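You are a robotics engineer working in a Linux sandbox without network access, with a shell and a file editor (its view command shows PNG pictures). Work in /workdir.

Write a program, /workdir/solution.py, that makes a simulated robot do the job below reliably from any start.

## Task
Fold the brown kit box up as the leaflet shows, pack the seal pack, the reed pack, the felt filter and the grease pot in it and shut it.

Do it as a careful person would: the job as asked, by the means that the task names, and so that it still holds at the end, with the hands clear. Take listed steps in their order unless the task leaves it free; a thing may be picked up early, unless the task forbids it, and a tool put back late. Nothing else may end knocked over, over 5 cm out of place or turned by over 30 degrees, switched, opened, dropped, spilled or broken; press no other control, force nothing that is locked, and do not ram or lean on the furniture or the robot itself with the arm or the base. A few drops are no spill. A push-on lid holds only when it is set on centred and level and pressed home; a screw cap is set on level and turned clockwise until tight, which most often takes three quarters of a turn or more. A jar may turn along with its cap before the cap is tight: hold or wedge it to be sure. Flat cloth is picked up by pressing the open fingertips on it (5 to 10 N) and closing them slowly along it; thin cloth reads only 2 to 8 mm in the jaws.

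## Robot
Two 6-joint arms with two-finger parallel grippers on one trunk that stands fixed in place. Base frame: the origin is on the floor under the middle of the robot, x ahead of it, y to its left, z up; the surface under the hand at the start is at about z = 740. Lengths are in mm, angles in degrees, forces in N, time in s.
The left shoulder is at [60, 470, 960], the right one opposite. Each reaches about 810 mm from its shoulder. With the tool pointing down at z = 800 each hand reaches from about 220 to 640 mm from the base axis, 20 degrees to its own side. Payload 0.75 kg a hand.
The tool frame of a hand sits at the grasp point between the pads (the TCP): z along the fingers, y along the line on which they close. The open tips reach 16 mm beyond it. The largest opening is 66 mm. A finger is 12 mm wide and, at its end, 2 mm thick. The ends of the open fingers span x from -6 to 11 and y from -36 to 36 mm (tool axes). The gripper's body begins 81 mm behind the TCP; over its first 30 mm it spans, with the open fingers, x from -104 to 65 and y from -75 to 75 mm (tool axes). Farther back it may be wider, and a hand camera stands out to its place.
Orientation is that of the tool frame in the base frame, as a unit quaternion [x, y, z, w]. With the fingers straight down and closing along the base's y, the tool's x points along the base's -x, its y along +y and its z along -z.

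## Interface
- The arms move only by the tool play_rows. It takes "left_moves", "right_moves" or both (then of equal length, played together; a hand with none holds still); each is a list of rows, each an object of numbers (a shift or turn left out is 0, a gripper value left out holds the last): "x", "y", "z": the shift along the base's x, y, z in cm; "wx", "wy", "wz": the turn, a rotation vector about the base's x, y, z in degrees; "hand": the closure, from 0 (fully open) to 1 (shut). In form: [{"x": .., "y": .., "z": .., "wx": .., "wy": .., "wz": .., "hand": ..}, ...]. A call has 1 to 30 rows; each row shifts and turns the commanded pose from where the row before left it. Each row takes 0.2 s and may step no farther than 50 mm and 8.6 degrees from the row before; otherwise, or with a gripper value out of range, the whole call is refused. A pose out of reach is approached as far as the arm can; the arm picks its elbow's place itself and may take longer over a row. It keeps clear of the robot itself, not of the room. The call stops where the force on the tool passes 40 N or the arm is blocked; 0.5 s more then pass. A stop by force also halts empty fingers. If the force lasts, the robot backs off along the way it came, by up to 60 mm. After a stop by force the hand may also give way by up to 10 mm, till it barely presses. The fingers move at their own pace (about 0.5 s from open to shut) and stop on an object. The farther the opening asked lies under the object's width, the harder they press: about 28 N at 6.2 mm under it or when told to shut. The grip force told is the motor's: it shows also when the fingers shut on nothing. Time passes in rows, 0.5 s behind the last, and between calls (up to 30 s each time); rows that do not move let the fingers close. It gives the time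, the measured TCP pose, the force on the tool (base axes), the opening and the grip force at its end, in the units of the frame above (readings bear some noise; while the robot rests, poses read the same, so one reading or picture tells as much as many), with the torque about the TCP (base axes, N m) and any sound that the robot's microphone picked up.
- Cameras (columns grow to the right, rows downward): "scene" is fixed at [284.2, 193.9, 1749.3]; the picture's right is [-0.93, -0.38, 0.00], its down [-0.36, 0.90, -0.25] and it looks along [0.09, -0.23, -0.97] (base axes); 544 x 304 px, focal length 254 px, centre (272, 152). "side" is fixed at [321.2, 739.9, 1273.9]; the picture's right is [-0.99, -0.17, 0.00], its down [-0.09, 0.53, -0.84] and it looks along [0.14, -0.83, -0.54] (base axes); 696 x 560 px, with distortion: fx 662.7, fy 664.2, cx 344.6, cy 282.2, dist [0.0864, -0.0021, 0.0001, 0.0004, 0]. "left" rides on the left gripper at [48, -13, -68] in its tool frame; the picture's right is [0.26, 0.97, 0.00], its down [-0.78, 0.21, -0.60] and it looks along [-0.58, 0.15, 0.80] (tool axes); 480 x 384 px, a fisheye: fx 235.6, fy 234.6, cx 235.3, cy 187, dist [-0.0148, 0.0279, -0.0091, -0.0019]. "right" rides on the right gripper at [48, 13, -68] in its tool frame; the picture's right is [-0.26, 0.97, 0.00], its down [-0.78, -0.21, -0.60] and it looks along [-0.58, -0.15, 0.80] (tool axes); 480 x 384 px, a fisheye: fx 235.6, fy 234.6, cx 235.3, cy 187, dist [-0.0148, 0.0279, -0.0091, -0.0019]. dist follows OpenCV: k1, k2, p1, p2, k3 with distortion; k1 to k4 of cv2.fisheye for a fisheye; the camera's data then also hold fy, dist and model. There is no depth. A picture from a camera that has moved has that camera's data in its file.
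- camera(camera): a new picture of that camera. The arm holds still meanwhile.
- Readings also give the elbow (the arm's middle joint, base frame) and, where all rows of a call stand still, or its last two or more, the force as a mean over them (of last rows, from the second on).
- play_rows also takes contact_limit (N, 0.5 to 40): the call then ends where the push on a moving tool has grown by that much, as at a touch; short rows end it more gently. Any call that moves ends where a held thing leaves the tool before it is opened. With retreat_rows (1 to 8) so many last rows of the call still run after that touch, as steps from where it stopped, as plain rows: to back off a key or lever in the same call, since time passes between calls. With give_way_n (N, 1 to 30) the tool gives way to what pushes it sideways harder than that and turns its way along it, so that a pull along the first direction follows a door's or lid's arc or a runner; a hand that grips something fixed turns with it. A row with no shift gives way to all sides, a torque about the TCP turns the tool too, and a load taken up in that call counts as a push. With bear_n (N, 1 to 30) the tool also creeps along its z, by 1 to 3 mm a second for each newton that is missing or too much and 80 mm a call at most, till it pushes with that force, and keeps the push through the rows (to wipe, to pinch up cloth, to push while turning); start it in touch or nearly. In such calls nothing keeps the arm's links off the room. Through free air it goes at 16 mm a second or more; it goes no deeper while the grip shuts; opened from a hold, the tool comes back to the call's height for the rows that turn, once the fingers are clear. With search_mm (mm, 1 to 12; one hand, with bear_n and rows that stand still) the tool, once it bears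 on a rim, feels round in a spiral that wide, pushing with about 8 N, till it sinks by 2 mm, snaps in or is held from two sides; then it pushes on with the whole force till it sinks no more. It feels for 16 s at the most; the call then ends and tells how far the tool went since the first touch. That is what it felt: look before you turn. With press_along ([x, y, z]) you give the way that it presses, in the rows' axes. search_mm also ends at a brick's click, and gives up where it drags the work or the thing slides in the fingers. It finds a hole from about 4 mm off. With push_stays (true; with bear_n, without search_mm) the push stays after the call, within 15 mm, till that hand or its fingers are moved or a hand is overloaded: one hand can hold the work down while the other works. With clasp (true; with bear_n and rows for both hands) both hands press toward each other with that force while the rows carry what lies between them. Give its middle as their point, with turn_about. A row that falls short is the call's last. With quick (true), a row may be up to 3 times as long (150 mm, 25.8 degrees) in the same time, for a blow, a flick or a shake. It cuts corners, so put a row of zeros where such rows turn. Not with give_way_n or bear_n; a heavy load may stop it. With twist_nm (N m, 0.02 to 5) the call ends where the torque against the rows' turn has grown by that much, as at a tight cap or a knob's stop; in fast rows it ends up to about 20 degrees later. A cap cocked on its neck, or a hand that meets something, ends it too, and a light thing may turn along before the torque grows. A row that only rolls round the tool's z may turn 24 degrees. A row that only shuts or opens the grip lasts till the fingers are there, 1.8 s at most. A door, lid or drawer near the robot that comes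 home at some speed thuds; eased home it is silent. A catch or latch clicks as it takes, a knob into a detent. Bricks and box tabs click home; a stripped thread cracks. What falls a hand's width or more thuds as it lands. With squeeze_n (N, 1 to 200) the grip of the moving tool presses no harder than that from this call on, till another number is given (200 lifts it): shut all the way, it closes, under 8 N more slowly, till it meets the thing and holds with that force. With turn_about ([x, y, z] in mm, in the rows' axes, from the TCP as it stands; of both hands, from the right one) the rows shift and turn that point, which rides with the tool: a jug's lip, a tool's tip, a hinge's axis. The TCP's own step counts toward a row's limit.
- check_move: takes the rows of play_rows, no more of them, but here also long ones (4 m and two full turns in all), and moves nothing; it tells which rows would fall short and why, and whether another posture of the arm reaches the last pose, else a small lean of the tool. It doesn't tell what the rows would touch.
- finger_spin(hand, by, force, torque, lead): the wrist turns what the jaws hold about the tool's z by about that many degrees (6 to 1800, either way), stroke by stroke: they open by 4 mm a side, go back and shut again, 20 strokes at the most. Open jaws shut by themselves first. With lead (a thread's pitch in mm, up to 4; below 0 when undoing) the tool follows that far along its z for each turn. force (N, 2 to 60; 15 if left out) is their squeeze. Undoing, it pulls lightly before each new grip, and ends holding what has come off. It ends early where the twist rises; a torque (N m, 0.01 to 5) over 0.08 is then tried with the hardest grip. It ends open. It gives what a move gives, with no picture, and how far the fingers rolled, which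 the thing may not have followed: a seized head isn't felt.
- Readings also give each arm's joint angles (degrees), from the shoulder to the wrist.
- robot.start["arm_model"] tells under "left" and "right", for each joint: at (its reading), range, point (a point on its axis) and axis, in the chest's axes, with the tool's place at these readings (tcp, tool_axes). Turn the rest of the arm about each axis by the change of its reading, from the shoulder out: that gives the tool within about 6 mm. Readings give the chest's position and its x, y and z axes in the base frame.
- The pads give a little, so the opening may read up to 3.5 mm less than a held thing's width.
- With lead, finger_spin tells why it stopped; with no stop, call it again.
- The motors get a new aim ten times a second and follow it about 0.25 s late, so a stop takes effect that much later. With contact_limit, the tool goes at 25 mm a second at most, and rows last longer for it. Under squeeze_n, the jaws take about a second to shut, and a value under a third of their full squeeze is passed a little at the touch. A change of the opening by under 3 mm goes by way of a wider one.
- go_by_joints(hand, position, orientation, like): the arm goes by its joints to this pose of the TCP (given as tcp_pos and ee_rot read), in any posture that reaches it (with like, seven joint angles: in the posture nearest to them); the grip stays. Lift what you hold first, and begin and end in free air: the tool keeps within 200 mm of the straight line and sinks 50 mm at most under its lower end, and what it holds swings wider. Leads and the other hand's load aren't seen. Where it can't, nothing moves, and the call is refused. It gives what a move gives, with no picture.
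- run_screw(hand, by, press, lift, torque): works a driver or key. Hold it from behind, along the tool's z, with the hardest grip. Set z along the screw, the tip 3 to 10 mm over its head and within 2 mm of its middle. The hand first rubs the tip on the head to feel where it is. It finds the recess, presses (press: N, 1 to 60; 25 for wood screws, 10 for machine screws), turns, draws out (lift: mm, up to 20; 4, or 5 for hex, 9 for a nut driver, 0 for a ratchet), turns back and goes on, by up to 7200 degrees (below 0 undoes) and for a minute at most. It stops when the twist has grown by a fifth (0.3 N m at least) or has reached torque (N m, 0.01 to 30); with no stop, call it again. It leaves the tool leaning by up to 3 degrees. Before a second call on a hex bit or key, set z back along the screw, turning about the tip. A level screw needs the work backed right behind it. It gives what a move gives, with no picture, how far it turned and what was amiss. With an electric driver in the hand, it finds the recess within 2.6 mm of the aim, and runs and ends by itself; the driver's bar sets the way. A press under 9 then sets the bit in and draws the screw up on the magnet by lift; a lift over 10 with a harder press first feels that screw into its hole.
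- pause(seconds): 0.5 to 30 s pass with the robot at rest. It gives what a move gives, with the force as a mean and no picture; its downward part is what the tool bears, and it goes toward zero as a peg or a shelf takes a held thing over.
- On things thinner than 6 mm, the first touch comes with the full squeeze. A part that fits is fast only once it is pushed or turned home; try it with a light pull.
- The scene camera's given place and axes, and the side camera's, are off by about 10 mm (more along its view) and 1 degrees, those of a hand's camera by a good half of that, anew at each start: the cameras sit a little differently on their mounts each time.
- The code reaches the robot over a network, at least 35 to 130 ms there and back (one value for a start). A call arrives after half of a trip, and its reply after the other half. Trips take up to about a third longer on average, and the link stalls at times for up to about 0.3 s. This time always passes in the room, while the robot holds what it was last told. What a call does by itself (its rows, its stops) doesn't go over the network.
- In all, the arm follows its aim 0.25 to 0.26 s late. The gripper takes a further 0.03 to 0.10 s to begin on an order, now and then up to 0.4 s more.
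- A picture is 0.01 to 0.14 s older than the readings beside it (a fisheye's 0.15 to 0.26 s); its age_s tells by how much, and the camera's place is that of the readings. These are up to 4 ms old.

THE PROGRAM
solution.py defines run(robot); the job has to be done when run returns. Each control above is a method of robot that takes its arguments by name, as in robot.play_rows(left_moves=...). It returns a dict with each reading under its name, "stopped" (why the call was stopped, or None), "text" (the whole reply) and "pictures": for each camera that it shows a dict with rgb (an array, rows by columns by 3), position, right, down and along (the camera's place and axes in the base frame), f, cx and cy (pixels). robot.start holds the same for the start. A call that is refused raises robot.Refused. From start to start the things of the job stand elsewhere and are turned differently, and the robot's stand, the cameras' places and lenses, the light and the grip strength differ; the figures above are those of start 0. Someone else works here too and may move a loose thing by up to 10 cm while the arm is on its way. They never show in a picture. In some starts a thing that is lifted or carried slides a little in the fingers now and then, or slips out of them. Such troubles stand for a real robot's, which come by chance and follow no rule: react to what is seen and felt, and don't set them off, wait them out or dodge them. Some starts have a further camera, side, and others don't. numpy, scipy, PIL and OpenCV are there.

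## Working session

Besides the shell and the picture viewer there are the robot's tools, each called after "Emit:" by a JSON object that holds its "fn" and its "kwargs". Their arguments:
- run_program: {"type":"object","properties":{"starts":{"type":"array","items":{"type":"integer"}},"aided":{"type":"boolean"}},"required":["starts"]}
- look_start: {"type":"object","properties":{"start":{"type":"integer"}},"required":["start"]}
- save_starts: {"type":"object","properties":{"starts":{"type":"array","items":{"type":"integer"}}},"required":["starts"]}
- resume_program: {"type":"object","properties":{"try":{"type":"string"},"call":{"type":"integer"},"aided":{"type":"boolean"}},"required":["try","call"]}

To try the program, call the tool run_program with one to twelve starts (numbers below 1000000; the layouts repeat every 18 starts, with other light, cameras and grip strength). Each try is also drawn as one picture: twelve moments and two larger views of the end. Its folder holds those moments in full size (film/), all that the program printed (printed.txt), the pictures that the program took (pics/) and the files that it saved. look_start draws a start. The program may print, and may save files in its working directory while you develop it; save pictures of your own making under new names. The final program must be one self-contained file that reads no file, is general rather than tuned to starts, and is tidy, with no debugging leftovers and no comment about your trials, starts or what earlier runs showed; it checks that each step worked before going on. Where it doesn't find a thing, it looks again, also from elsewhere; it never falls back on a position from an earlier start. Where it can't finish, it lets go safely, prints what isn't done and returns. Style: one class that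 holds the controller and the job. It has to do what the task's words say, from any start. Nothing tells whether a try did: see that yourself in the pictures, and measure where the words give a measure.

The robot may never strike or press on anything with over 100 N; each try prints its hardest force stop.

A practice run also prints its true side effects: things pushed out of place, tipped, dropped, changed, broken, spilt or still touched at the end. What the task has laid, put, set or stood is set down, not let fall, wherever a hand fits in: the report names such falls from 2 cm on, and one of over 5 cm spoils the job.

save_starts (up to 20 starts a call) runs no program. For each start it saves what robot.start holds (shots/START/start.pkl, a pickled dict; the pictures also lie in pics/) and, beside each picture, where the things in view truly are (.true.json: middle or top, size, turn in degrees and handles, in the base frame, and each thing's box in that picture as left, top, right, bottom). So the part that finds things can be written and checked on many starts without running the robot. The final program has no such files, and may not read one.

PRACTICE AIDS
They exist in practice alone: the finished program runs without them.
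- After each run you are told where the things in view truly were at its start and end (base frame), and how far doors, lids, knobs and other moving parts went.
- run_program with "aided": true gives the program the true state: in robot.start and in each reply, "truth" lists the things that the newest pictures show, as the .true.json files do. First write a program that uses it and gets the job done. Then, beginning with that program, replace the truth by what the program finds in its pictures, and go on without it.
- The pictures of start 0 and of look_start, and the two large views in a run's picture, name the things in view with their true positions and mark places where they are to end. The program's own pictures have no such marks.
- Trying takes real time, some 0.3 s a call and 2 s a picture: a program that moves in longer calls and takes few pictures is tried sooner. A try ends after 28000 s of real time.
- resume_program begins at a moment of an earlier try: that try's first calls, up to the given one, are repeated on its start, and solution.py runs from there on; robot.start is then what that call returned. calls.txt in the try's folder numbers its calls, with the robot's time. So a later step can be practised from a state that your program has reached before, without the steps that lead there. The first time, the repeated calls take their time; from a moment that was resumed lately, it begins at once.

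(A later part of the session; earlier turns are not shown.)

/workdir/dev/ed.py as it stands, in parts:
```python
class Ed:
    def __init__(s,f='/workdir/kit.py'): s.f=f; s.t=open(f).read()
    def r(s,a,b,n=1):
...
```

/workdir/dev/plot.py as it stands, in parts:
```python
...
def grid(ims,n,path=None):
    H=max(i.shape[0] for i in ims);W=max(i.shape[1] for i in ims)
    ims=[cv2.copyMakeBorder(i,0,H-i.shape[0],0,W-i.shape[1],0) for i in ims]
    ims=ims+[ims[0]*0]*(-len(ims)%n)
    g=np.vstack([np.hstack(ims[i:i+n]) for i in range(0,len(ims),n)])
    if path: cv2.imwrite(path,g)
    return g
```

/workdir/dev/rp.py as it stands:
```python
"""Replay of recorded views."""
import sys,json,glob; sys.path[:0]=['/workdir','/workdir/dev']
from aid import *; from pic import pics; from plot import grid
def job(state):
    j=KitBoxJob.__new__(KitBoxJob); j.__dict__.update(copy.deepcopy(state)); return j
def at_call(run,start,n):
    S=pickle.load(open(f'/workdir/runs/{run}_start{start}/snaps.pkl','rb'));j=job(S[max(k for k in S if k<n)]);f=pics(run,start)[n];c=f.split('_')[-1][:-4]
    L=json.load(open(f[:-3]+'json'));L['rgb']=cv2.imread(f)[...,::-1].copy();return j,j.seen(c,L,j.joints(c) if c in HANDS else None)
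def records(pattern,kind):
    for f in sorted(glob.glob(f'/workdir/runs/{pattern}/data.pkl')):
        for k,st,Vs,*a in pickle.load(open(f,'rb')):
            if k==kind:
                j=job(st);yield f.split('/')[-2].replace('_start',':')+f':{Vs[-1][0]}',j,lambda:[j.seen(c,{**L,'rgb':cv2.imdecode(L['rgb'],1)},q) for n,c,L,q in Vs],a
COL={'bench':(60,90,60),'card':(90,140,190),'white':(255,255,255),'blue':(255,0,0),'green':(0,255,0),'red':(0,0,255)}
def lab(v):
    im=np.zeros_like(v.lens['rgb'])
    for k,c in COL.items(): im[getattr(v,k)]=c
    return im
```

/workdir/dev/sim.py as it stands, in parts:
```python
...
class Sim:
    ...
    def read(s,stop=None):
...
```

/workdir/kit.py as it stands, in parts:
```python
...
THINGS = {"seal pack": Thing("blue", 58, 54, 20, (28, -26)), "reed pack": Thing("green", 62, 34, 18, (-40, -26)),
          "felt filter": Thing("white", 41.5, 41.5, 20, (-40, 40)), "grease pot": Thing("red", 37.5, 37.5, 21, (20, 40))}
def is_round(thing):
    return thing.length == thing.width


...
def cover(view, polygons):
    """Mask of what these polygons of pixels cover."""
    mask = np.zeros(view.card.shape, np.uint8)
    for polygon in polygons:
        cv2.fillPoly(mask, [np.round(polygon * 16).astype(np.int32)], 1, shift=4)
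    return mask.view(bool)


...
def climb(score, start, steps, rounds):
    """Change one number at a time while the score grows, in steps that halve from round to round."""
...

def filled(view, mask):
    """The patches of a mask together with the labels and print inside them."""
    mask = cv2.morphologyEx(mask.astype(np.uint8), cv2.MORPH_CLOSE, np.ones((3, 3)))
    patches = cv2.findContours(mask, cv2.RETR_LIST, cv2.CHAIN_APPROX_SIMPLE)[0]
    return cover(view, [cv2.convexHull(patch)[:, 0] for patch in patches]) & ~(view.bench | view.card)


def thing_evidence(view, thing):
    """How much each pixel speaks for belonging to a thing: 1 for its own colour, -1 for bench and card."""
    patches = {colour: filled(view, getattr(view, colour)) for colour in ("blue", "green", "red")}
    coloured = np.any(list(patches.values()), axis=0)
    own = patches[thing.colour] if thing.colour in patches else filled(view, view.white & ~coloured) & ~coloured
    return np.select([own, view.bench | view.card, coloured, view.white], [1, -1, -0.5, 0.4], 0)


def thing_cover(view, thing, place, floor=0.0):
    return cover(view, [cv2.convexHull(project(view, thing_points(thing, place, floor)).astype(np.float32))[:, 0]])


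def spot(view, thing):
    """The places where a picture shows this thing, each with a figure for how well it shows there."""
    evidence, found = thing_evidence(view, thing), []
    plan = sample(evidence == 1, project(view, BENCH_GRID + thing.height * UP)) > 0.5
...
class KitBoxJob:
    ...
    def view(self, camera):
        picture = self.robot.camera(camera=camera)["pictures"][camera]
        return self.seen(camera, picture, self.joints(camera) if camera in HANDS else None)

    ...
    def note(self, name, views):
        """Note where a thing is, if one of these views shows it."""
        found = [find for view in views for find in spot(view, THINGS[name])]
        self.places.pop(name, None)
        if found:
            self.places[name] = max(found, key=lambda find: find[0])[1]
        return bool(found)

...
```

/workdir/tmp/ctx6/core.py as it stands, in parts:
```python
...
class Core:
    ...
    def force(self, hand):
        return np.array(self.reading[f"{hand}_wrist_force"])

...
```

View /workdir/tmp/a.png

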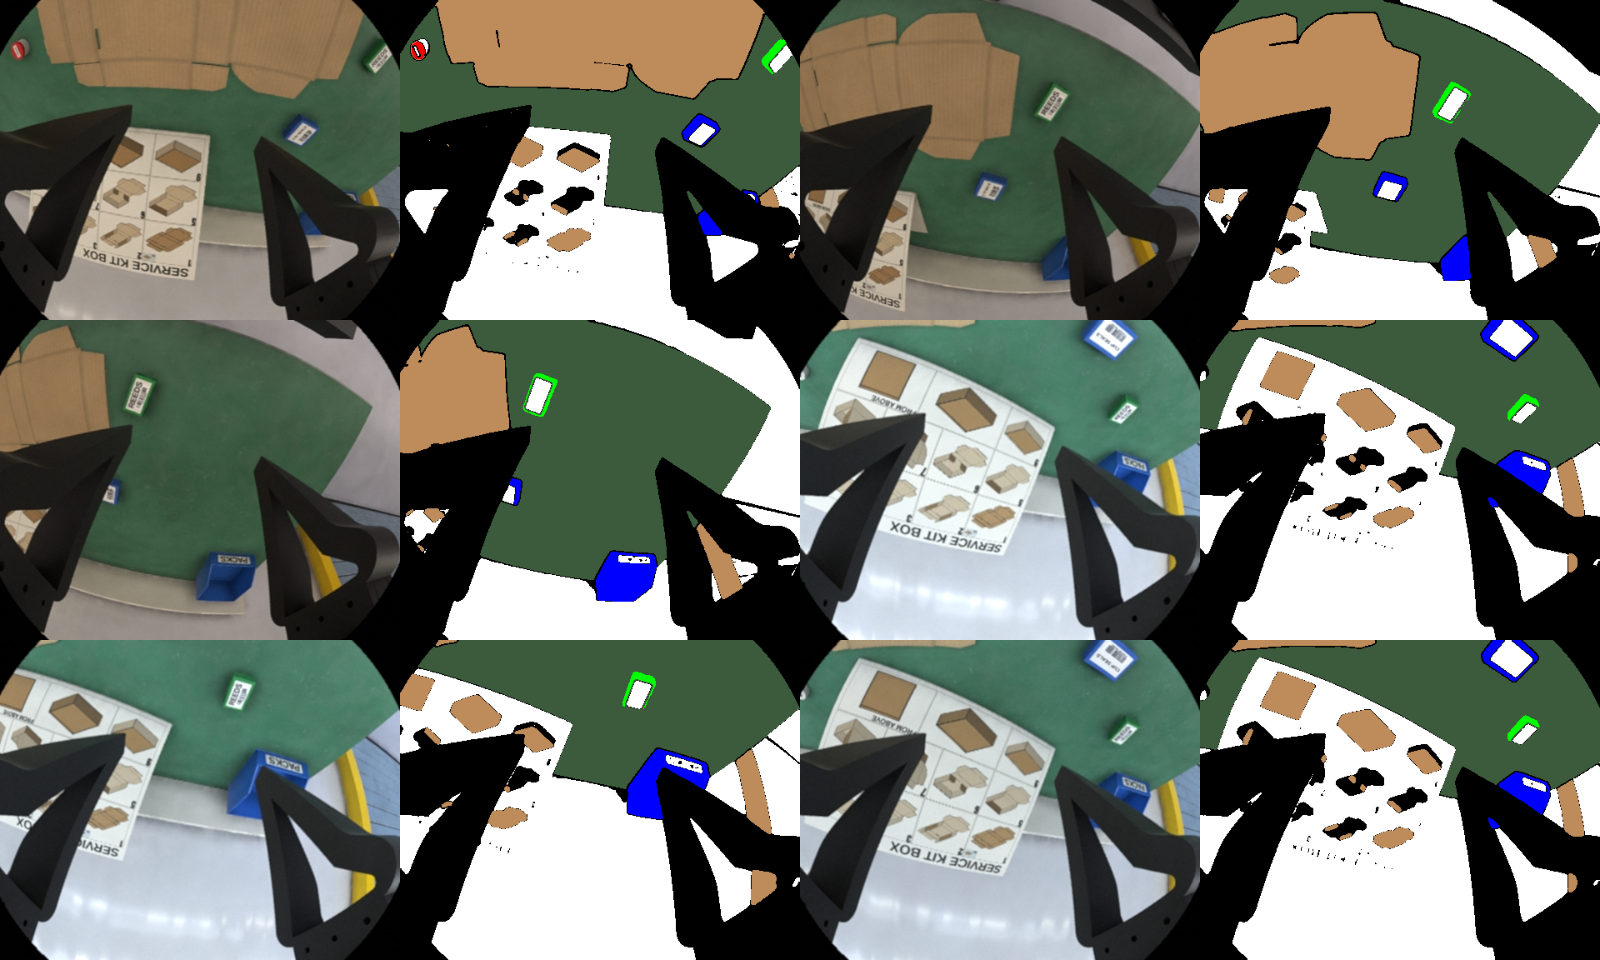

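```bash
cd /workdir; cat > /tmp/a1.py <<'E'
import sys; sys.path[:0]=['/workdir/dev']
from rp import *
ims=[]
for s in (31,33):
    k=0
    for tag,j,views,(name,) in records(f'052_start{s}','note'):
        v=views()[0];t=j.tp[name];T=THINGS[name];m=thing_cover(v,T,t[:3])
        if m.sum()>900 and k<4:
            k+=1;ev=thing_evidence(v,T);p,match=climb(lambda place: ev[thing_cover(v,T,place)].sum(),t[:3],[8,8,16],5)
            ins=thing_cover(v,T,p);d=cv2.distanceTransform((~ins).astype(np.uint8), cv2.DIST_L2, 3);ar=ev[(d>1.5)&(d<2.5+np.sqrt(ins.sum())/8)]
            print(tag,p-t[:3],match,ins.sum(),np.mean(ar==1),np.mean(ar==-1))
            y,x=np.argwhere(ins).mean(0).astype(int);y=np.clip(y,40,340);x=np.clip(x,40,440);w=np.s_[y-40:y+40,x-40:x+40]
            e=np.dstack([(ev+1)*127]*3).astype(np.uint8);e[(d>0)&(d<1.5)]=(0,0,255)
            ims+=[v.lens['rgb'][...,::-1][w],e[w]]
        if k==4: break
grid([cv2.resize(i,(200,200),interpolation=0) for i in ims],8,'/workdir/tmp/a.png')
E
python3 /tmp/a1.py
```

```text
052:31:83 [-4.  6.  0.] 479.6 982 0.0 0.7306501547987616
052:31:102 [-3.  2.  0.] 760.0 1328 0.0 1.0
052:31:124 [-3.  4.  0.] 778.0 1416 0.0 1.0
052:31:154 [-2.5  4.   0. ] 529.2 982 0.0 0.7616099071207431
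052:33:101 [ 4. 12.  0.] 389.0 896 0.0 1.0
052:33:121 [0. 8. 8.] 578.6 1307 0.010471204188481676 0.9895287958115183
052:33:168 [ 4. 10.  0.] 365.0 900 0.0 1.0
052:33:188 [1.5 9.  0. ] 647.0 1346 0.0 1.0
```

View /workdir/tmp/a.png

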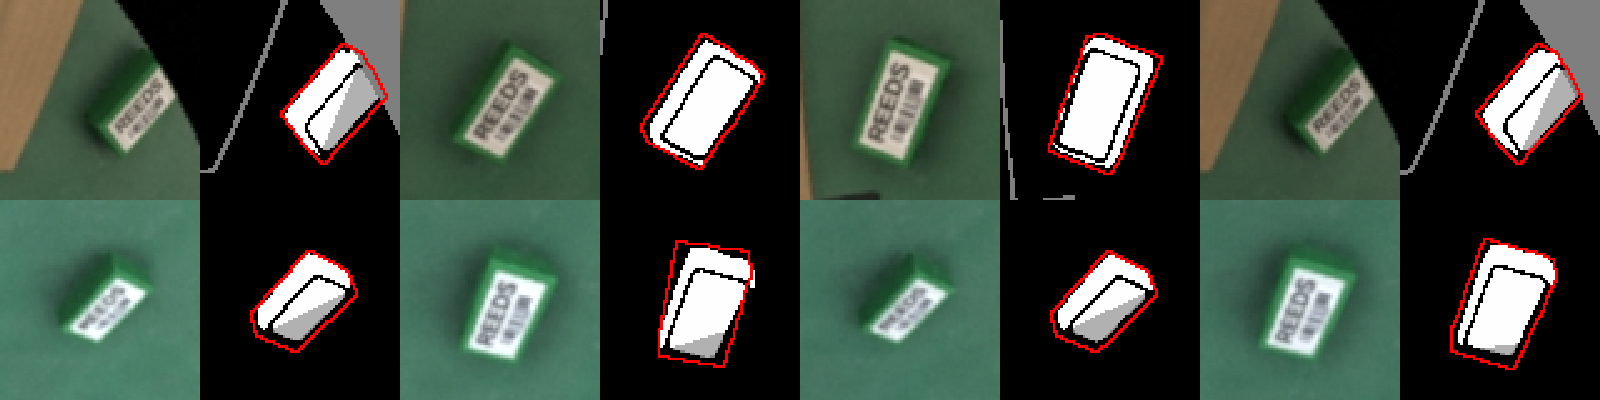

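```bash
cd /workdir; cat dev/ed.py; mkdir -p tmp/ctx7; cp kit.py tmp/ctx7/kit0.py; cat > /tmp/e.py <<'E'
import sys; sys.path[:0]=['/workdir/dev']
from ed import *
s=open('/workdir/kit.py').read()
a=s.index('def filled(');b=s.index('def thing_cover')
s=s[:a]+'''def filled(view, mask):
    """The patches of a mask together with the print and the labels that they enclose, wholly or in part."""
    mask = cv2.morphologyEx(mask.astype(np.uint8), cv2.MORPH_CLOSE, np.ones((3, 3)))
    patches = cv2.findContours(mask, cv2.RETR_LIST, cv2.CHAIN_APPROX_SIMPLE)[0]
    inside = cover(view, [cv2.convexHull(patch)[:, 0] for patch in patches])
    count, labels = cv2.connectedComponents(view.white.astype(np.uint8))
    enclosed = np.bincount(labels[inside], minlength=count) > 0.25 * np.bincount(labels.ravel())
    return inside | enclosed[labels] & view.white


def thing_evidence(view, thing):
    """How much each pixel speaks for belonging to a thing: 1 for its own colour, -1 for bench and card."""
    patches = {colour: filled(view, getattr(view, colour)) for colour in ("blue", "green", "red")}
    # where a green rim blurs into its white label, it has the colour of the bench
    blurred = cv2.dilate((patches["green"] & view.white).astype(np.uint8), np.ones((7, 7))) > 0
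    ground = (view.bench | view.card) & ~(blurred | view.green)
    coloured = np.any(list(patches.values()), axis=0)
    own = patches[thing.colour] if thing.colour in patches else filled(view, view.white & ~coloured) & ~coloured
    return np.select([ground, own, coloured, view.white], [-1, 1, -0.5, 0.4], 0)


'''+s[b:]
open('/workdir/kit.py','w').write(s)
E
python3 /tmp/e.py; cat > /tmp/r2.py <<'E'
import sys; sys.path[:0]=['/workdir/dev']
from rp import *
E={};ims=[];cnt={}
for tag,j,views,(name,) in records(sys.argv[1],'note'):
    run=tag.rsplit(':',1)[0];cnt[run]=cnt.get(run,0)+1
    if run in('052:31','052:33') and cnt[run]>18: continue
    v=views();ok=j.note(name,v);t=j.tp.get(name)
    if t is None: continue
    if not ok:
        m=thing_cover(v[0],THINGS[name],t[:3]);lit=(v[0].lens['rgb'].max(2)>50)[m].mean() if m.any() else 0
        if m.sum()>500 and lit>.9: print(tag,name,'NONE',t,m.sum()); im=v[0].lens['rgb'][...,::-1].copy();im[cv2.Canny(m.astype(np.uint8)*255,1,2)>0]=(0,0,255);ims+=[im,lab(v[0])]
        continue
    d=j.places[name]-t[:3];d[2]=(d[2]+90)%180-90
    if is_round(THINGS[name]): d[2]=0
    E.setdefault((run,name[:4]),[]).append(d)
for k,d in E.items():
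    if np.abs(d).max()>12 or np.abs(d)[:,2].max()>3: print(*k,*np.array(d).round().astype(int).tolist())
print(sum(map(len,E.values())))
if ims: grid([cv2.resize(i,(260,208)) for i in ims[:24]],6,'/workdir/tmp/a.png')
E
time python3 /tmp/r2.py '05[12]*'
```

```text
class Ed:
    def __init__(s,f='/workdir/kit.py'): s.f=f; s.t=open(f).read()
    def r(s,a,b,n=1):
        assert s.t.count(a)==n,(s.t.count(a),a); s.t=s.t.replace(a,b)
    def span(s,a,b,new):
        assert s.t.count(a)==1,(s.t.count(a),a); i=s.t.index(a); j=s.t.index(b,i+1); s.t=s.t[:i]+new+s.t[j:]
    def save(s): open(s.f,'w').write(s.t)
052:33 reed [3, 12, 5] [2, 11, 4] [2, 12, 1] [0, 10, 1] [-2, 10, 3] [0, 10, 1]
202
real	0m31.509s
user	0m29.358s
sys	0m1.721s
```

```bash
cd /workdir; cat > T <<'E'
#!/bin/bash
# T run start from to [pattern]
awk -v a=$3 -v b=$4 '/^#[0-9]/{n=substr($1,2)+0} /^@[0-9]+ #/{n=substr($2,2)+0} n>=a&&n<=b' /workdir/runs/$1_start$2/log.txt | grep -E "${5:-.}" | sed 's/  */ /g; s/\. /  /g; s/\.\]/]/g; s/  */ /g; s/\[ /[/g; s/stopped in row \([0-9]*\).*(\(.*\) hand): the force.*/FORCE \2 row \1/' | cut -c1-170
E
chmod +x T; for s in 19 26 28 21 35 20 23 29 24 32; do echo == $s; n=$(grep -m1 '^@6' runs/052_start$s/log.txt | cut -d' ' -f2 | tr -d '#'); ./T 052 $s $n $((n+24)) 'hold|engage|prise|raise_front' | head -8; done
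```

```text
== 19
#227 hold:793 B [1 51 5] e [0.8 -0.5 0.4] f [3 -3 18] g0.0
#230 engage:848 F [-1 -169 6] e [-1.4 -0.3 -1.1] f [2 1 3] g66.0
#231 engage:850 F [0 -159 5] e [0.2 1.6 -0.5] f [-3 -14 4] g66.0
#232 prise:859 F [-7 -131 44] e [-7.2 15.8 1.6] f [-1 -1 -6] g66.0
#233 prise:861 F [-1 -167 44] e [-1.3 3.6 0.1] f [8 6 -5] g66.0
#234 engage:848 F [-2 -168 6] e [-2 1.3 -0.7] f [-1 -1 3] g66.0
#235 engage:850 F [-2 -158 6] e [-1.5 2.6 0.3] f [-10 -18 4] g66.0
#236 prise:859 F [-6 -131 43] e [-6.3 16.5 0 ] f [-0 -1 -6] g66.0
== 26
#245 hold:793 B [-2 52 5] e [-2.5 -0.4 0.4] f [-0 1 18] g0.0
#248 engage:848 F [-3 -171 5] e [-3 -1.6 -2.1] f [3 1 8] g65.8
#249 engage:850 F [1 -159 6] e [0.7 2.3 0.5] f [-6 -15 4] g65.9
#250 prise:859 F [-5 -130 43] e [-5.2 16.9 0.3] f [-1 -1 -6] g65.8
#251 prise:861 F [-0 -169 46] e [-0.1 2.3 1.9] f [10 5 -3] g65.8
#252 engage:848 F [-3 -168 6] e [-2.5 0.9 -1.2] f [2 1 4] g65.8
#253 engage:850 F [-1 -158 5] e [-1.4 2.9 -0.3] f [-9 -17 4] g65.9
#254 prise:859 F [1 -143 44] e [1 3.8 1.3] f [-1 -11 -1] g65.9
== 28
#184 hold:793 B [-1 50 5] e [-1 -1.6 0.2] f [-1 3 23] g0.0
#187 engage:848 F [-2 -169 4] e [-2.1 -0.3 -2.8] f [1 1 6] g65.6
#188 engage:850 F [0 -159 5] e [0 2.2 -1.2] f [-7 -15 5] g66.0
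#189 prise:859 F [1 -145 44] e [1 2.2 1.2] f [1 -10 -2] g66.0
#190 prise:861 F [-0 -170 44] e [-0.5 1 0.2] f [10 6 -4] g65.8
#191 raise_front:947 F [-1 -207 -1] e [-0.6 -0.3 -2.7] f [-7 -2 4] g0.0
#192 raise_front:948 F [2 -85 91] e [2.3 0.2 1.7] f [-6 -6 4] g0.0
== 21
#207 hold:793 B [1 50 6] e [0.7 -1.7 1.1] f [-0 -1 20] g0.0
#210 engage:848 F [-4 -171 7] e [-3.8 -2.4 0.3] f [-0 -1 8] g66.0
#211 engage:850 F [-3 -161 7] e [-2.9 0.4 0.4] f [-9 -16 8] g66.0
#212 prise:859 F [-3 -143 44] e [-2.9 3.7 0.9] f [-0 -8 -3] g66.0
#213 prise:861 F [-3 -171 45] e [-2.8 -0.1 0.8] f [9 6 -5] g66.0
#214 raise_front:947 F [-1 -208 2] e [-1.5 -1.4 0.2] f [-7 -2 4] g0.0
#215 raise_front:948 F [-1 -85 93] e [-0.5 -0.5 3.2] f [-7 -6 4] g0.0
== 35
#222 hold:793 B [1 50 3] e [0.6 -2 -1.7] f [3 -3 17] g0.0
#225 engage:848 F [2 -171 6] e [2.2 -2.2 -0.5] f [2 0 10] g66.0
#226 engage:850 F [3 -159 6] e [3.1 1.6 0.1] f [-5 -14 7] g66.0
#227 prise:859 F [4 -149 41] e [4.4 -2.4 -1.6] f [1 -12 -2] g66.0
#228 prise:861 F [2 -172 43] e [1.7 -0.6 -0.3] f [9 6 -5] g66.0
#229 raise_front:947 F [3 -211 1] e [3.5 -3.5 -1.3] f [-6 -2 5] g0.0
#230 raise_front:948 F [3 -84 90] e [3.3 0.9 0.9] f [-8 -4 3] g0.0
== 20
#244 hold:793 B [-2 52 6] e [-2.5 -0.4 0.8] f [-0 1 19] g0.0
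#247 engage:848 F [0 -170 7] e [0.4 -0.7 0.6] f [3 1 7] g65.5
#248 engage:850 F [1 -160 7] e [1.3 0.6 -0.1] f [-7 -16 5] g65.9
#249 prise:859 F [-5 -132 45] e [-4.7 15.3 0.8] f [-1 -2 -6] g65.5
#250 prise:861 F [1 -170 44] e [1.5 0.8 0.5] f [9 6 -5] g65.5
#251 engage:848 F [1 -170 7] e [0.6 -1 0.2] f [1 -0 7] g65.5
#252 engage:850 F [1 -160 6] e [0.7 0.8 -0.1] f [-8 -16 7] g65.9
#253 prise:859 F [3 -146 44] e [2.8 0.8 0.5] f [-0 -11 -1] g65.9
== 23
#225 hold:793 B [-0 51 5] e [-0.1 -0.8 0.2] f [-6 4 19] g0.0
#228 engage:848 F [-2 -169 6] e [-2.4 -0.3 -0.4] f [2 2 7] g65.6
#229 engage:850 F [-1 -160 7] e [-0.6 1.4 1.2] f [-10 -18 6] g65.9
#230 prise:859 F [-7 -132 43] e [-7.3 15.5 -0.3] f [-0 -0 -6] g65.9
#231 prise:861 F [-1 -170 45] e [-0.7 1.4 1.1] f [10 6 -4] g65.9
#232 engage:848 F [-1 -170 6] e [-1.1 -1.1 -0.4] f [-2 -2 5] g65.6
#233 engage:850 F [-1 -159 7] e [-0.6 2 1.2] f [-10 -17 4] g65.9
#234 prise:859 F [-7 -132 44] e [-6.7 15.4 1 ] f [-1 -1 -6] g65.9
== 29
#206 hold:793 B [2 52 6] e [2 0.2 0.9] f [-1 2 18] g0.0
#209 engage:848 F [-2 -169 5] e [-1.7 -0.3 -1.5] f [1 2 7] g65.8
#210 engage:850 F [-1 -160 5] e [-1 1.2 -0.6] f [-9 -16 5] g66.0
#211 prise:859 F [1 -148 42] e [0.6 -0.9 -0.5] f [-1 -14 -2] g66.0
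#212 prise:861 F [0 -169 44] e [0.3 1.7 0.7] f [10 5 -3] g66.0
#213 raise_front:947 F [-1 -210 -1] e [-0.7 -2.6 -2.6] f [-10 -3 7] g0.0
#214 raise_front:948 F [1 -87 90] e [1.2 -2.3 0.7] f [-8 -6 3] g0.0
== 24
#260 hold:793 B [2 52 4] e [2.2 -0.2 -0.6] f [1 -2 18] g0.0
#263 engage:848 F [-2 -169 6] e [-1.5 0.3 -0.4] f [5 2 14] g65.9
#264 engage:850 F [-1 -160 7] e [-0.6 1.2 0.7] f [-9 -18 8] g65.9
#265 prise:859 F [0 -144 46] e [0.3 3.4 2.9] f [-4 -12 0] g65.9
#266 prise:861 F [-2 -168 44] e [-2 2.6 0.6] f [9 6 -3] g65.9
#267 raise_front:947 F [-1 -206 2] e [-1.3 0.7 -0.3] f [-6 -4 13] g0.0
#268 raise_front:948 F [2 -204 5] e [0 0 0] f [-3 -0 2] g0.0
@ at fold_front:928 raise_front:948 go:567 move:564 play:549 # 268
== 32
#223 hold:793 B [0 53 6] e [0.3 1 0.6] f [5 -6 16] g0.0
#226 engage:848 F [-1 -173 6] e [-0.7 -3.9 -0.2] f [3 1 6] g65.7
#227 engage:850 F [-2 -159 7] e [-2 1.6 1 ] f [-7 -14 3] g65.9
#228 prise:859 F [0 -149 44] e [0.1 -1.5 1 ] f [-1 -12 -3] g65.9
#229 prise:861 F [-0 -172 45] e [-0.5 -0.5 1.1] f [9 6 -4] g65.7
#230 raise_front:947 F [-0 -210 1] e [-0.4 -2.6 -0.7] f [-5 -1 4] g0.0
#231 raise_front:948 F [0 -86 92] e [0.3 -1.3 2 ] f [-7 -5 3] g0.0
```

```bash
cd /workdir; for s in 19 26 28 21 35 20 23 29; do echo == $s; ./T 052 $s 0 330 'roll_front:9[67]|\*\*' | grep -v '^@' | tail -n +$([ $s = 35 -o $s = 23 ] && echo 19 || echo 1) | head -12 | sed 's/roll_front://; s/ g\([0-9]\)/ \1/' | cut -c1-70 | paste - - ; done
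```

```text
== 19
#244 964 F [-1 -84 39] e [-0.6 2.7 1.8] f [1 -0 2] 66.0	#245 965 F [3 -66 34] e [3.3 3.8 9.9] f [-7 -4 7] 30.4
#247 967 F [3 -75 27] e [2.7 3 6.3] f [10 10 -2] 11.3	#248 970 F [2 -80 26] e [2.4 3.1 5.3] f [9 27 1] 23.2
#249 971 F [3 -80 22] e [2.5 3.3 7.8] f [5 25 20] 23.8	#250 967 F [0 -78 24] e [0 -0 2.7] f [9 10 0] 8.2
#251 970 F [-2 -85 22] e [-1.9 -2.2 0.8] f [11 27 -2] 22.8	#252 971 F [-4 -88 8] e [-3.8 -4.8 -6 ] f [2 18 11] 23.2
#253 967 F [1 -80 21] e [0.8 -2.2 -0 ] f [12 10 -1] 8.4	 ** ['heard: click, click']
#254 970 F [3 -87 21] e [3.4 -4.4 -0.5] f [12 25 -3] 22.8	#255 971 F [-0 -88 12] e [-0 -4.5 -2.5] f [3 20 13] 22.9
== 26
#258 964 F [1 -85 37] e [0.7 1.8 0 ] f [-0 0 3] 65.9	#260 965 F [5 -69 42] e [5.1 1.2 17.8] f [-8 -7 25] 33.6
#261 967 F [1 -76 25] e [0.6 2.1 3.9] f [10 11 -3] 12.6	#262 970 F [0 -84 23] e [0.1 -0.7 2.1] f [11 26 -0] 23.0
#263 971 F [-0 -84 16] e [-0.4 -0.9 1.5] f [3 18 19] 23.2	#264 967 F [1 -80 18] e [1.2 -2.3 -2.7] f [11 10 -2] 8.3
#265 970 F [-0 -89 17] e [-0.2 -6.1 -4.1] f [11 24 -4] 23.0	#266 971 F [-2 -89 7] e [-2.3 -5.8 -6.8] f [5 19 15] 23.2
 ** ['heard: click, click']	#267 974 F [-3 -83 12] e [-3.5 -4.7 -5.1] f [6 5 -4] 36.3
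== 28
#193 964 F [-1 -86 35] e [-1.2 0.5 -2 ] f [-0 -1 2] 66.0	#195 965 F [1 -73 30] e [1.3 -3.4 6.1] f [-8 -4 8] 30.4
#196 967 F [0 -74 28] e [0.2 3.7 7 ] f [13 15 -7] 18.2	#197 970 F [-1 -81 30] e [-0.5 1.7 9.2] f [5 24 0] 24.0
#198 971 F [-1 -80 28] e [-1 2.6 13.9] f [3 23 28] 24.0	#199 967 F [-1 -79 26] e [-0.6 -1.3 5.2] f [10 8 -5] 11.4
#200 970 F [-1 -87 23] e [-1.1 -3.8 2.5] f [4 20 -4] 23.8	#201 971 F [-1 -86 17] e [-0.8 -3 3.1] f [5 21 19] 24.1
#202 967 F [0 -83 20] e [0.2 -4.6 -0.6] f [12 10 -2] 8.4	#203 970 F [-0 -88 20] e [-0.4 -4.8 -0.6] f [11 26 -4] 23.2
#204 971 F [-1 -89 15] e [-0.6 -6 0.9] f [7 23 16] 23.6	#205 967 F [3 -83 26] e [2.7 -4.5 4.8] f [12 10 -0] 8.6
== 21
#216 964 F [-2 -87 37] e [-2.2 -0.8 -0.4] f [-1 -0 2] 66.0	#217 965 F [2 -71 42] e [1.6 -1.4 18 ] f [-19 -15 25] 31.9
#219 967 F [3 -75 41] e [2.7 2.9 19.9] f [3 5 8] 14.3	#220 970 F [4 -81 39] e [4.3 2.2 17.6] f [8 25 7] 24.2
#221 971 F [5 -80 35] e [4.8 2.8 20.7] f [-3 16 29] 24.5	#222 967 F [1 -74 27] e [0.9 3.6 5.7] f [13 14 -8] 18.9
#223 970 F [0 -80 29] e [0.3 2.6 8.1] f [8 25 0] 24.5	#224 971 F [1 -80 28] e [0.6 2.6 13.8] f [1 20 26] 23.9
#225 967 F [0 -79 24] e [0.4 -1.1 3.5] f [7 7 -7] 13.9	#226 970 F [1 -86 24] e [1.2 -3.3 2.5] f [12 25 -4] 24.5
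#227 971 F [1 -87 20] e [0.8 -4.1 5.7] f [-3 15 18] 24.8	#228 967 F [-1 -83 22] e [-0.8 -5.1 0.5] f [9 8 -0] 8.4
== 35
#275 964 F [3 -87 37] e [3 -0.3 -0.6] f [-1 -2 3] 66.0	#276 965 F [6 -71 26] e [6.3 -1 2.2] f [-4 -1 7] 31.1
#277 967 F [6 -76 26] e [6.4 2 5.4] f [8 7 -4] 14.5	#278 970 F [5 -83 25] e [4.6 -0.1 4 ] f [9 26 0] 23.1
#279 971 F [5 -84 23] e [5 -0.8 8.8] f [-4 12 21] 23.6	#280 967 F [4 -82 18] e [4.2 -3.7 -2.8] f [10 8 -7] 8.3
#281 970 F [4 -90 17] e [4.1 -7.1 -4.5] f [10 22 -5] 22.8	#282 971 F [4 -90 9] e [3.8 -7.2 -4.9] f [8 19 12] 23.1
 ** ['heard: click, click']	#283 974 F [4 -83 15] e [3.9 -5 -1.6] f [10 8 -5] 36.2
== 20
#257 964 F [1 -86 37] e [1 0.6 -0.3] f [-0 1 2] 65.9	#260 965 F [4 -71 28] e [3.6 -1.2 3.5] f [-4 -2 8] 30.6
#261 967 F [2 -77 25] e [2.2 1.3 4.4] f [11 10 -6] 14.0	#262 970 F [2 -82 24] e [0 0 0] f [-6 -4 1] 20.2
 ** ['FORCE left row 3	
== 23
#284 974 F [-3 -83 16] e [-2.5 -5.3 -0.9] f [-0 -1 -5] 35.9	#311 964 F [-1 -88 38] e [-0.9 -1.8 0.7] f [-2 -2 2] 65.9
#312 965 F [4 -70 33] e [3.7 0.4 8.8] f [-7 -4 7] 30.5	#314 967 F [2 -74 28] e [2.1 3.6 6.6] f [13 15 -6] 18.1
#315 970 F [2 -81 30] e [1.6 1.9 9.2] f [8 27 1] 23.5	#316 971 F [2 -80 27] e [2.2 2.5 13.4] f [0 21 24] 23.5
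#317 967 F [2 -82 22] e [0 0 0] f [2 3 0] 35.9	 ** ['FORCE right row 2
== 29
#215 964 F [-2 -87 35] e [-2.1 -0.7 -2.6] f [-1 -1 3] 66.0	#216 965 F [2 -71 44] e [0 0 0] f [0 0 6] 30.8
 ** ['FORCE right row 17	
```

```bash
cd /workdir; cat dev/tr.py; wc dev/sim.py; grep -n -i -B1 -A14 'crease' dev/sim.py | head -90
```

```text
"""The job in my stand-in, with the truth in place of the cameras."""
import sys,json; sys.path[:0]=['/workdir','/workdir/dev']
from aid import *; from sim import Sim,mujoco,NAMES; from plot import grid
P=json.load(open('/workdir/dev/poses.json'));IT=json.load(open('/workdir/dev/items.json'))
class D(Aid):
    def view(s,c): s.robot.camera(camera=c)
    def calibrate(s):
        s.home(); s.view(0); s.lid_side=1 if cos(s.tp['brown kit box'][2])>0 else -1; s.place=s.tbox()
        for n in THINGS: s.note(n,[])
    def check_unmoved(s): pass
    def slid(s,*a): return 0
    def track(s,v,e):
        s.place=s.tbox(); s.angles={k:s.true[k][0] for k in s.angles}; s.say('@  box',s.place,{k:round(s.angles[k]) for k in e}); return True
    def note(s,n,v): s.places[n]=s.tp[n][:3]; s.say('  thing',n,s.tp[n]); return True
def new(n,log=None,pose=None,items=None,**k):
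    sim=Sim(pose or P[n],items or IT[n]); return D(sim).setup(log=log,sim=sim,**k)
def film(j,idx=None,views=((-160,30),),n=4,**k):
    F=j.frames;idx=np.unique(np.linspace(0,len(F)-1,12//len(views)).round().astype(int)) if idx is None else idx;ims=[];q0=j.sim.d.qpos.copy()
    for i in idx:
        j.sim.d.qpos[:]=F[i][1];mujoco.mj_kinematics(j.sim.m,j.sim.d)
        ims+=[j.sim.draw(*v,text=F[i][0],**k) for v in views]
    j.sim.d.qpos[:]=q0;grid(ims,n,'/workdir/tmp/a.png')
def setup_angles(j,A,latch=True):
    s=j.sim
    for n,a in A.items():
        i=[j.canon(m) for m in NAMES].index(n); s.d.qpos[s.hq[i]]=np.radians(a); s.rest[i]=a; s.mx[i]=max(a/.6,8.5)
    if latch: s.d.eq_active[-3:]=1; j.latched=True
    j.wait(1); j.view(0); j.track([],{})
def put_box(j,place):
    a=place[2]+(0 if j.lid_side>0 else 180); j.sim.d.joint('box').qpos[:]=[place[0]/1e3,place[1]/1e3,.7415,cos(a/2),0,0,sin(a/2)]
FRONT={n:90 for n in ('far side','near side','far front ear','near front ear','front wall','wall top','inner wall')}
READY={**FRONT,'far back ear':90,'near back ear':90,'far wing':92,'near wing':92,'flap':57,'back wall':48}
  175   836 14998 dev/sim.py
```

```bash
cd /workdir; sed -n 1,120p dev/sim.py | cut -c1-260
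```

```text
"""My own rough stand-in for the robot and the box (development only)."""
import sys; sys.path[:0]=['/workdir','/workdir/dev']
import numpy as np, mujoco, cv2
from kin import *
from scipy.spatial import ConvexHull
from plot import grid
f3=lambda v:' '.join(f'{x/1000:.6f}' for x in np.ravel(v))
KP=np.array([198,320,380,100,220,212.]); FR=KP*np.radians([.1,1.1,.5,.17,.2,.2])
def rect(a,b,c,d): return [(a,c),(b,c),(b,d),(a,d)]
def panels():
    P={'base':(None,None,None,rect(-91.5,91.5,-81.5,81.5),0)}
    for n,s in (('right',1),('left',-1)):
        P[n+' side']=('base',(91.5*s,0),(0,-s),rect(91.5*s,144.5*s,-78.2,78.2),156)
        for e,t in (('front',-1),('back',1)):
            P[f'{n} {e} ear']=(n+' side',(120*s,78.2*t),(t,0),[(u*s,v*t) for u,v in [(95,78.2),(143,78.2),(143,118),(133.5,138.2),(95,138.2)]],50)
    P['front wall']=('base',(0,-81.5),(-1,0),rect(-93,93,-134.6,-81.5),183)
    P['wall top']=('front wall',(0,-134.6),(-1,0),rect(-89.5,89.5,-141.2,-134.6),179)
    P['inner wall']=('wall top',(0,-141.2),(-1,0),[(-89.5,-141.2),(89.5,-141.2),(86,-192.7),(-86,-192.7)],179)
    P['back wall']=('base',(0,81.5),(1,0),rect(-93,93,81.5,134.7),183)
    P['lid']=('back wall',(0,134.7),(1,0),rect(-87,87,134.7,287.7),174)
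    for n,s in (('right',1),('left',-1)):
        P[n+' lid wing']=('lid',(87*s,200),(0,-s),[(u*s,v) for u,v in [(87,140),(108,150),(120,166),(132,189),(132,264),(87,281)]],141)
    P['lid flap']=('lid',(0,287.7),(1,0),[(-82,287.7),(82,287.7),(70,333),(-70,333)],164)
    return P
PAN=panels(); NAMES=list(PAN)[1:]
ITEMS={'seal pack':('box',(29,27,10),'.2 .3 .8'),'reed pack':('box',(31,17,9),'.1 .6 .3'),'felt filter':('cylinder',(20.5,10),'.9 .9 .9'),'grease pot':('cylinder',(18.5,10.5),'.8 .1 .1')}
def xml(mu=.6,mub=.9):
    mesh=[]
    def body(n,o):
        par,h,ax,poly,L=PAN[n];h=np.array(h if h else (0,0),float);k=n.replace(' ','_');poly=np.array(poly)-h
        if n in('base','front wall','wall top','back wall','lid') or 'side' in n:
            g=f'type="box" pos="{f3([*poly.mean(0),0])}" size="{f3([*np.ptp(poly,axis=0)/2,1.5])}"'
        else:
            mesh.append(f'<mesh name="{k}" vertex="{f3([[*p,z] for p in poly for z in(-1.5,1.5)])}"/>');g=f'type="mesh" mesh="{k}"'
        j=f'<joint name="{n}" axis="{ax[0]} {ax[1]} 0" range="-90 176" damping="{L*3e-5}" armature="{L*1e-6}" frictionloss="{L*2e-5}" solreflimit=".004 1"/>' if par else '<joint name="box" type="free" armature=".0005"/>'
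        return f'<body name="{n}" pos="{f3([*(h-o),0])}">{j}<geom name="{n}" {g} density="170" friction="{mu}" rgba=".75 .58 .38 1"/>'+''.join(body(c,h) for c in PAN if PAN[c][0]==n)+'</body>'
    box=body('base',np.zeros(2))
    def bx(name,x,y,z,col='.25 .25 .28'): return f'<geom name="{name}" class="r" type="box" pos="{f3([np.mean(x),np.mean(y),np.mean(z)])}" size="{f3([np.ptp(x)/2,np.ptp(y)/2,np.ptp(z)/2])}" rgba="{col} 1"/>'
    for s in (1,-1):
        mesh.append(f'<mesh name="f{s}" vertex="{f3([[x,y*s,z] for z,X,Y in ((16,(-3,8),(0,2)),(-25,(-20,22),(2,19)),(-48,(-28,28),(3,23)),(-72,(-25,25),(3,23))) for x in X for y in Y])}"/>')
    arms='';act='';eq=''
    for h in SH:
        J=lambda i,a:f'<joint name="{h}{i}" axis="{a}" armature="{KP[i]*.0015}" damping="{KP[i]*.07}" frictionloss="{FR[i]}" solimpfriction=".999 .9999 .001" solreffriction=".004 1"/>'
        I=lambda m,p:f'<inertial mass="{m}" pos="{f3(p)}" diaginertia=".002 .002 .002"/>'
        cy=-14 if h=='left' else 14
        fing=''.join(f'<body name="{h}f{s}">{I(.01,[0,0,-40])}<joint name="{h}f{s}" type="slide" axis="0 {s} 0" range="0 .033" armature="3" damping="250"/><geom name="{h} finger{s}" class="r" type="mesh" mesh="f{s}" rgba=".15 .15 .18 1"/></body>' for s in(1,-1
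        arms+=f'''<body pos="{f3(SH[h])}">{I(.1,[0,0,0])}{J(0,"0 0 1")}<body>{J(1,"0 1 0")}{I(.79,.68*UP)}<geom class="r" name="{h} upper" type="box" pos=".02 0 .17" size=".025 .03 .13" contype="0" conaffinity="0"/>
<body pos="{f3(UP)}">{J(2,"0 1 0")}{I(.74,[0,0,186])}{bx(h+' forearm',(-22,22),(-28,28),(20,235))}<body pos="0 0 .3">{J(3,"0 0 1")}{I(.001,[0,0,0])}{bx(h+' wrist',(-25,25),(-35,35),(-60,18))}<body>{J(4,"0 1 0")}{I(.12,[0,0,45])}{bx(h+' neck',(-35,22),(-28,28),
<body name="{h}" pos="0 0 .1998">{J(5,"0 0 1")}{I(.6,[-12,0,-85])}{bx(h+' rail',(-26,28),(-75,75),(-98,-72))}{bx(h+' motor',(-24,24),(-24,24),(-135,-98))}{bx(h+' cam',(30,65),(cy-10,cy+10),(-90,-65),'.2 .3 .6')}{bx(h+' bigcam',(-104,-55),(-24,24),(-132,-90),'.
        act+=''.join(f'<position joint="{h}{i}" kp="{KP[i]}"/>' for i in range(6))+f'<position joint="{h}f1" kp="18000" forcerange="-56 56"/>'
        eq+=f'<joint joint1="{h}f1" joint2="{h}f-1" solref=".004 1" solimp=".99 .999 .001"/>'
    items=''.join(f'<body name="{n}"><freejoint name="{n}"/><geom name="{n}" type="{t}" size="{f3(s)}" mass=".03" rgba="{c} 1" condim="4" friction=".5 .004"/></body>' for n,(t,s,c) in ITEMS.items())
    return f'''<mujoco><option timestep=".002" integrator="implicitfast" cone="elliptic" impratio="20"/><default><geom solref=".006 1" solimp=".97 .995 .001"/><default class="r"><geom friction=".9" rgba=".3 .3 .33 1"/></default></default>
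<asset>{''.join(mesh)}</asset><worldbody><geom name="bench" type="box" pos=".6 0 .72" size=".36 .8 .02" friction="{mub}" rgba=".3 .55 .42 1"/><geom name="plate" type="box" pos=".06 0 .815" size=".15 .6 .025" rgba=".4 .4 .4 1"/>{box}{arms}{items}</worldbody>
<contact><exclude body1="leftf1" body2="leftf-1"/><exclude body1="rightf1" body2="rightf-1"/></contact>
<equality>{eq}{''.join(f'<joint name="{n}" joint1="{n}" polycoef="1.5708 0 0 0 0" active="false" solref=".004 1" solimp=".95 .99 .001"/>' for n in('front wall','wall top','inner wall'))}</equality><actuator>{act}</actuator></mujoco>'''
class Refused(Exception): pass
class Sim:
    Refused=Refused
    def __init__(s,pose=(409,-28,-171),items=None,off=None,my=1.2,**k):
        s.m=m=mujoco.MjModel.from_xml_string(xml(**k));s.d=d=mujoco.MjData(m)
        s.off=off or {h:np.zeros(6) for h in SH}
        d.joint('box').qpos[:]=[pose[0]/1e3,pose[1]/1e3,.7415,np.cos(np.radians(pose[2])/2),0,0,np.sin(np.radians(pose[2])/2)]
        for n,p in zip(ITEMS,items or [(495,354,-125),(653,356,-38),(459,-431,0),(387,-447,0)]):
            d.joint(n).qpos[:]=[p[0]/1e3,p[1]/1e3,.751,np.cos(np.radians(p[2])/2),0,0,np.sin(np.radians(p[2])/2)]
        s.qa={h:np.array([m.joint(f'{h}{i}').qposadr[0] for i in range(6)]) for h in SH};s.va={h:np.array([m.joint(f'{h}{i}').dofadr[0] for i in range(6)]) for h in SH};s.ca={'left':0,'right':7}
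        s.hq=np.array([m.joint(n).qposadr[0] for n in NAMES]);s.hj=np.array([m.joint(n).id for n in NAMES]);s.My=np.array([PAN[n][4] for n in NAMES])*my/1000
        s.rest=np.zeros(len(NAMES));s.mx=s.rest+8.5;s.cmd={};s.hits={};s.film=[];s.sound=''
        for h,y in (('left',1),('right',-1)):
            q=ik(h,[325,160*y,1030],np.diag([-1.,1,-1]));d.qpos[s.qa[h]]=np.radians(q+s.off[h]);d.ctrl[s.ca[h]:s.ca[h]+6]=np.radians(q+s.off[h]);s.cmd[h]=fk(h,q)
            d.ctrl[s.ca[h]+6]=d.joint(h+'f1').qpos[0]=d.joint(h+'f-1').qpos[0]=.033
        s.gn=[m.geom(i).name for i in range(m.ngeom)];s.own=[('left' if n.startswith('left') else 'right') if n not in PAN and n.split()[0] in SH else None for n in s.gn]
        s.advance(d.ctrl.copy(),.5);s.start=s.read()
    def angles(s): return np.degrees(s.d.qpos[s.hq])
    def forces(s):
        F={h:np.zeros(3) for h in SH};f=np.zeros(6);c=s.d.contact
        for i,(a,b) in enumerate(c.geom):
            if s.own[a] or s.own[b]:
                mujoco.mj_contactForce(s.m,s.d,i,f);w=c.frame[i].reshape(3,3).T@f[:3]
                if s.own[a]:F[s.own[a]]-=w
                if s.own[b]:F[s.own[b]]+=w
                k=(s.gn[a],s.gn[b]) if s.own[a] else (s.gn[b],s.gn[a]);s.hits[k]=max(s.hits.get(k,0),f[0])
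        return F
    def advance(s,c1,T):
        c0=s.d.ctrl.copy();n=max(1,round(T/.02));d=s.d
        for i in range(n):
            d.ctrl[:]=c0+(c1-c0)*(i+1)/n
            a=s.angles();s.mx=np.maximum(s.mx,a);y=.47*s.mx+4.5
            s.rest=np.clip(s.rest,a-y,a+np.minimum(y,30));s.rest+=np.maximum(np.minimum(.6*a,a-8.5)-s.rest,0)*.02/6
            s.m.jnt_stiffness[s.hj]=s.My*(.88+np.minimum(s.mx,90)/180)/np.radians(y);s.m.qpos_spring[s.hq]=np.radians(s.rest)
            mujoco.mj_step(s.m,d,10)
            if not d.eq_active[-1] and abs(a[6:9]-90).max()<14:
                c=np.radians(np.cumsum(a[6:9]))
                if abs(-81.5-np.cos(c)@[53.1,6.6,53]+74.9)<1.2 and np.sin(c)@[53.1,6.6,53]<1.5: d.eq_active[-3:]=1;s.sound='a click'
        return s.forces()
    def read(s,stop=None):
        r={'stopped':stop,'text':(stop or '')+s.sound,'clock':s.d.time,'pictures':{}};F=s.forces();s.sound=''
        for h in SH:
            q=np.round((np.degrees(s.d.qpos[s.qa[h]])-s.off[h])/.088)*.088;p,R=fk(h,q)
            e=np.clip((s.d.qfrc_bias-s.d.qfrc_actuator)[s.va[h]]-jac(h,q)[:3].T@F[h],-FR,FR)
            J=jac(h,q)[:3,:3]
            r.update({h+'_tcp_pos':list(p.round(1)),h+'_ee_rot':list(Rot.from_matrix(R).as_quat().round(3)),h+'_joint angles':list(np.insert(q*([-1,1,1,-1,1,-1] if h=='left' else 1),2,0).round(1)),
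                      h+'_wrist_force':list((F[h]+np.linalg.solve(J.T,e*[.7,.4,.6,0,0,0][:6])[:3] if 0 else F[h]+np.linalg.solve(J.T,e[:3]*[.7,.35,.5])+np.random.normal(0,.4,3)).round(1)),h+'_ft_torque':[0,0,0],
                      h+'_opening':round(max(0,2000*s.d.joint(h+'f1').qpos[0]),1),h+'_finger_force':round(max(0,-s.d.actuator_force[s.ca[h]+6]/2),1)})
        return r
    def play_rows(s,left_moves=None,right_moves=None,squeeze_n=None):
        rows={h:v for h,v in (('left',left_moves),('right',right_moves)) if v};n=len(next(iter(rows.values())));stop=None
        assert n<=30 and all(len(v)==n for v in rows.values())
        for h in rows:
            if squeeze_n: s.m.actuator_forcerange[s.ca[h]+6,0]=-2*min(28,squeeze_n)
        for i in range(n):
            c=s.d.ctrl.copy()
            for h in rows:
                r=rows[h][i];dp=np.array([r.get(k,0) for k in 'xyz'])*10;w=np.array([r.get('w'+k,0) for k in 'xyz'],float)
                if np.linalg.norm(dp)>50 or np.linalg.norm(w)>8.6: raise Refused(f'row too long {dp} {w}')
                s.cmd[h]=(s.cmd[h][0]+dp,Rot.from_rotvec(w,degrees=True).as_matrix()@s.cmd[h][1]);q=ik(h,*s.cmd[h]);a=s.ca[h]
                alt=q*[1,1,1,1,-1,1]-np.sign(q)*[0,0,0,180,0,180];now=np.degrees(c[a:a+6])
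                if abs(alt-now).max()<abs(q-now).max(): q=alt
                if (q<LO).any() or (q>HI).any() or abs(q-now).max()>90: stop=f'out of reach {h} {q.round()}';break
                c[a:a+6]=np.radians(q+s.off[h])
```

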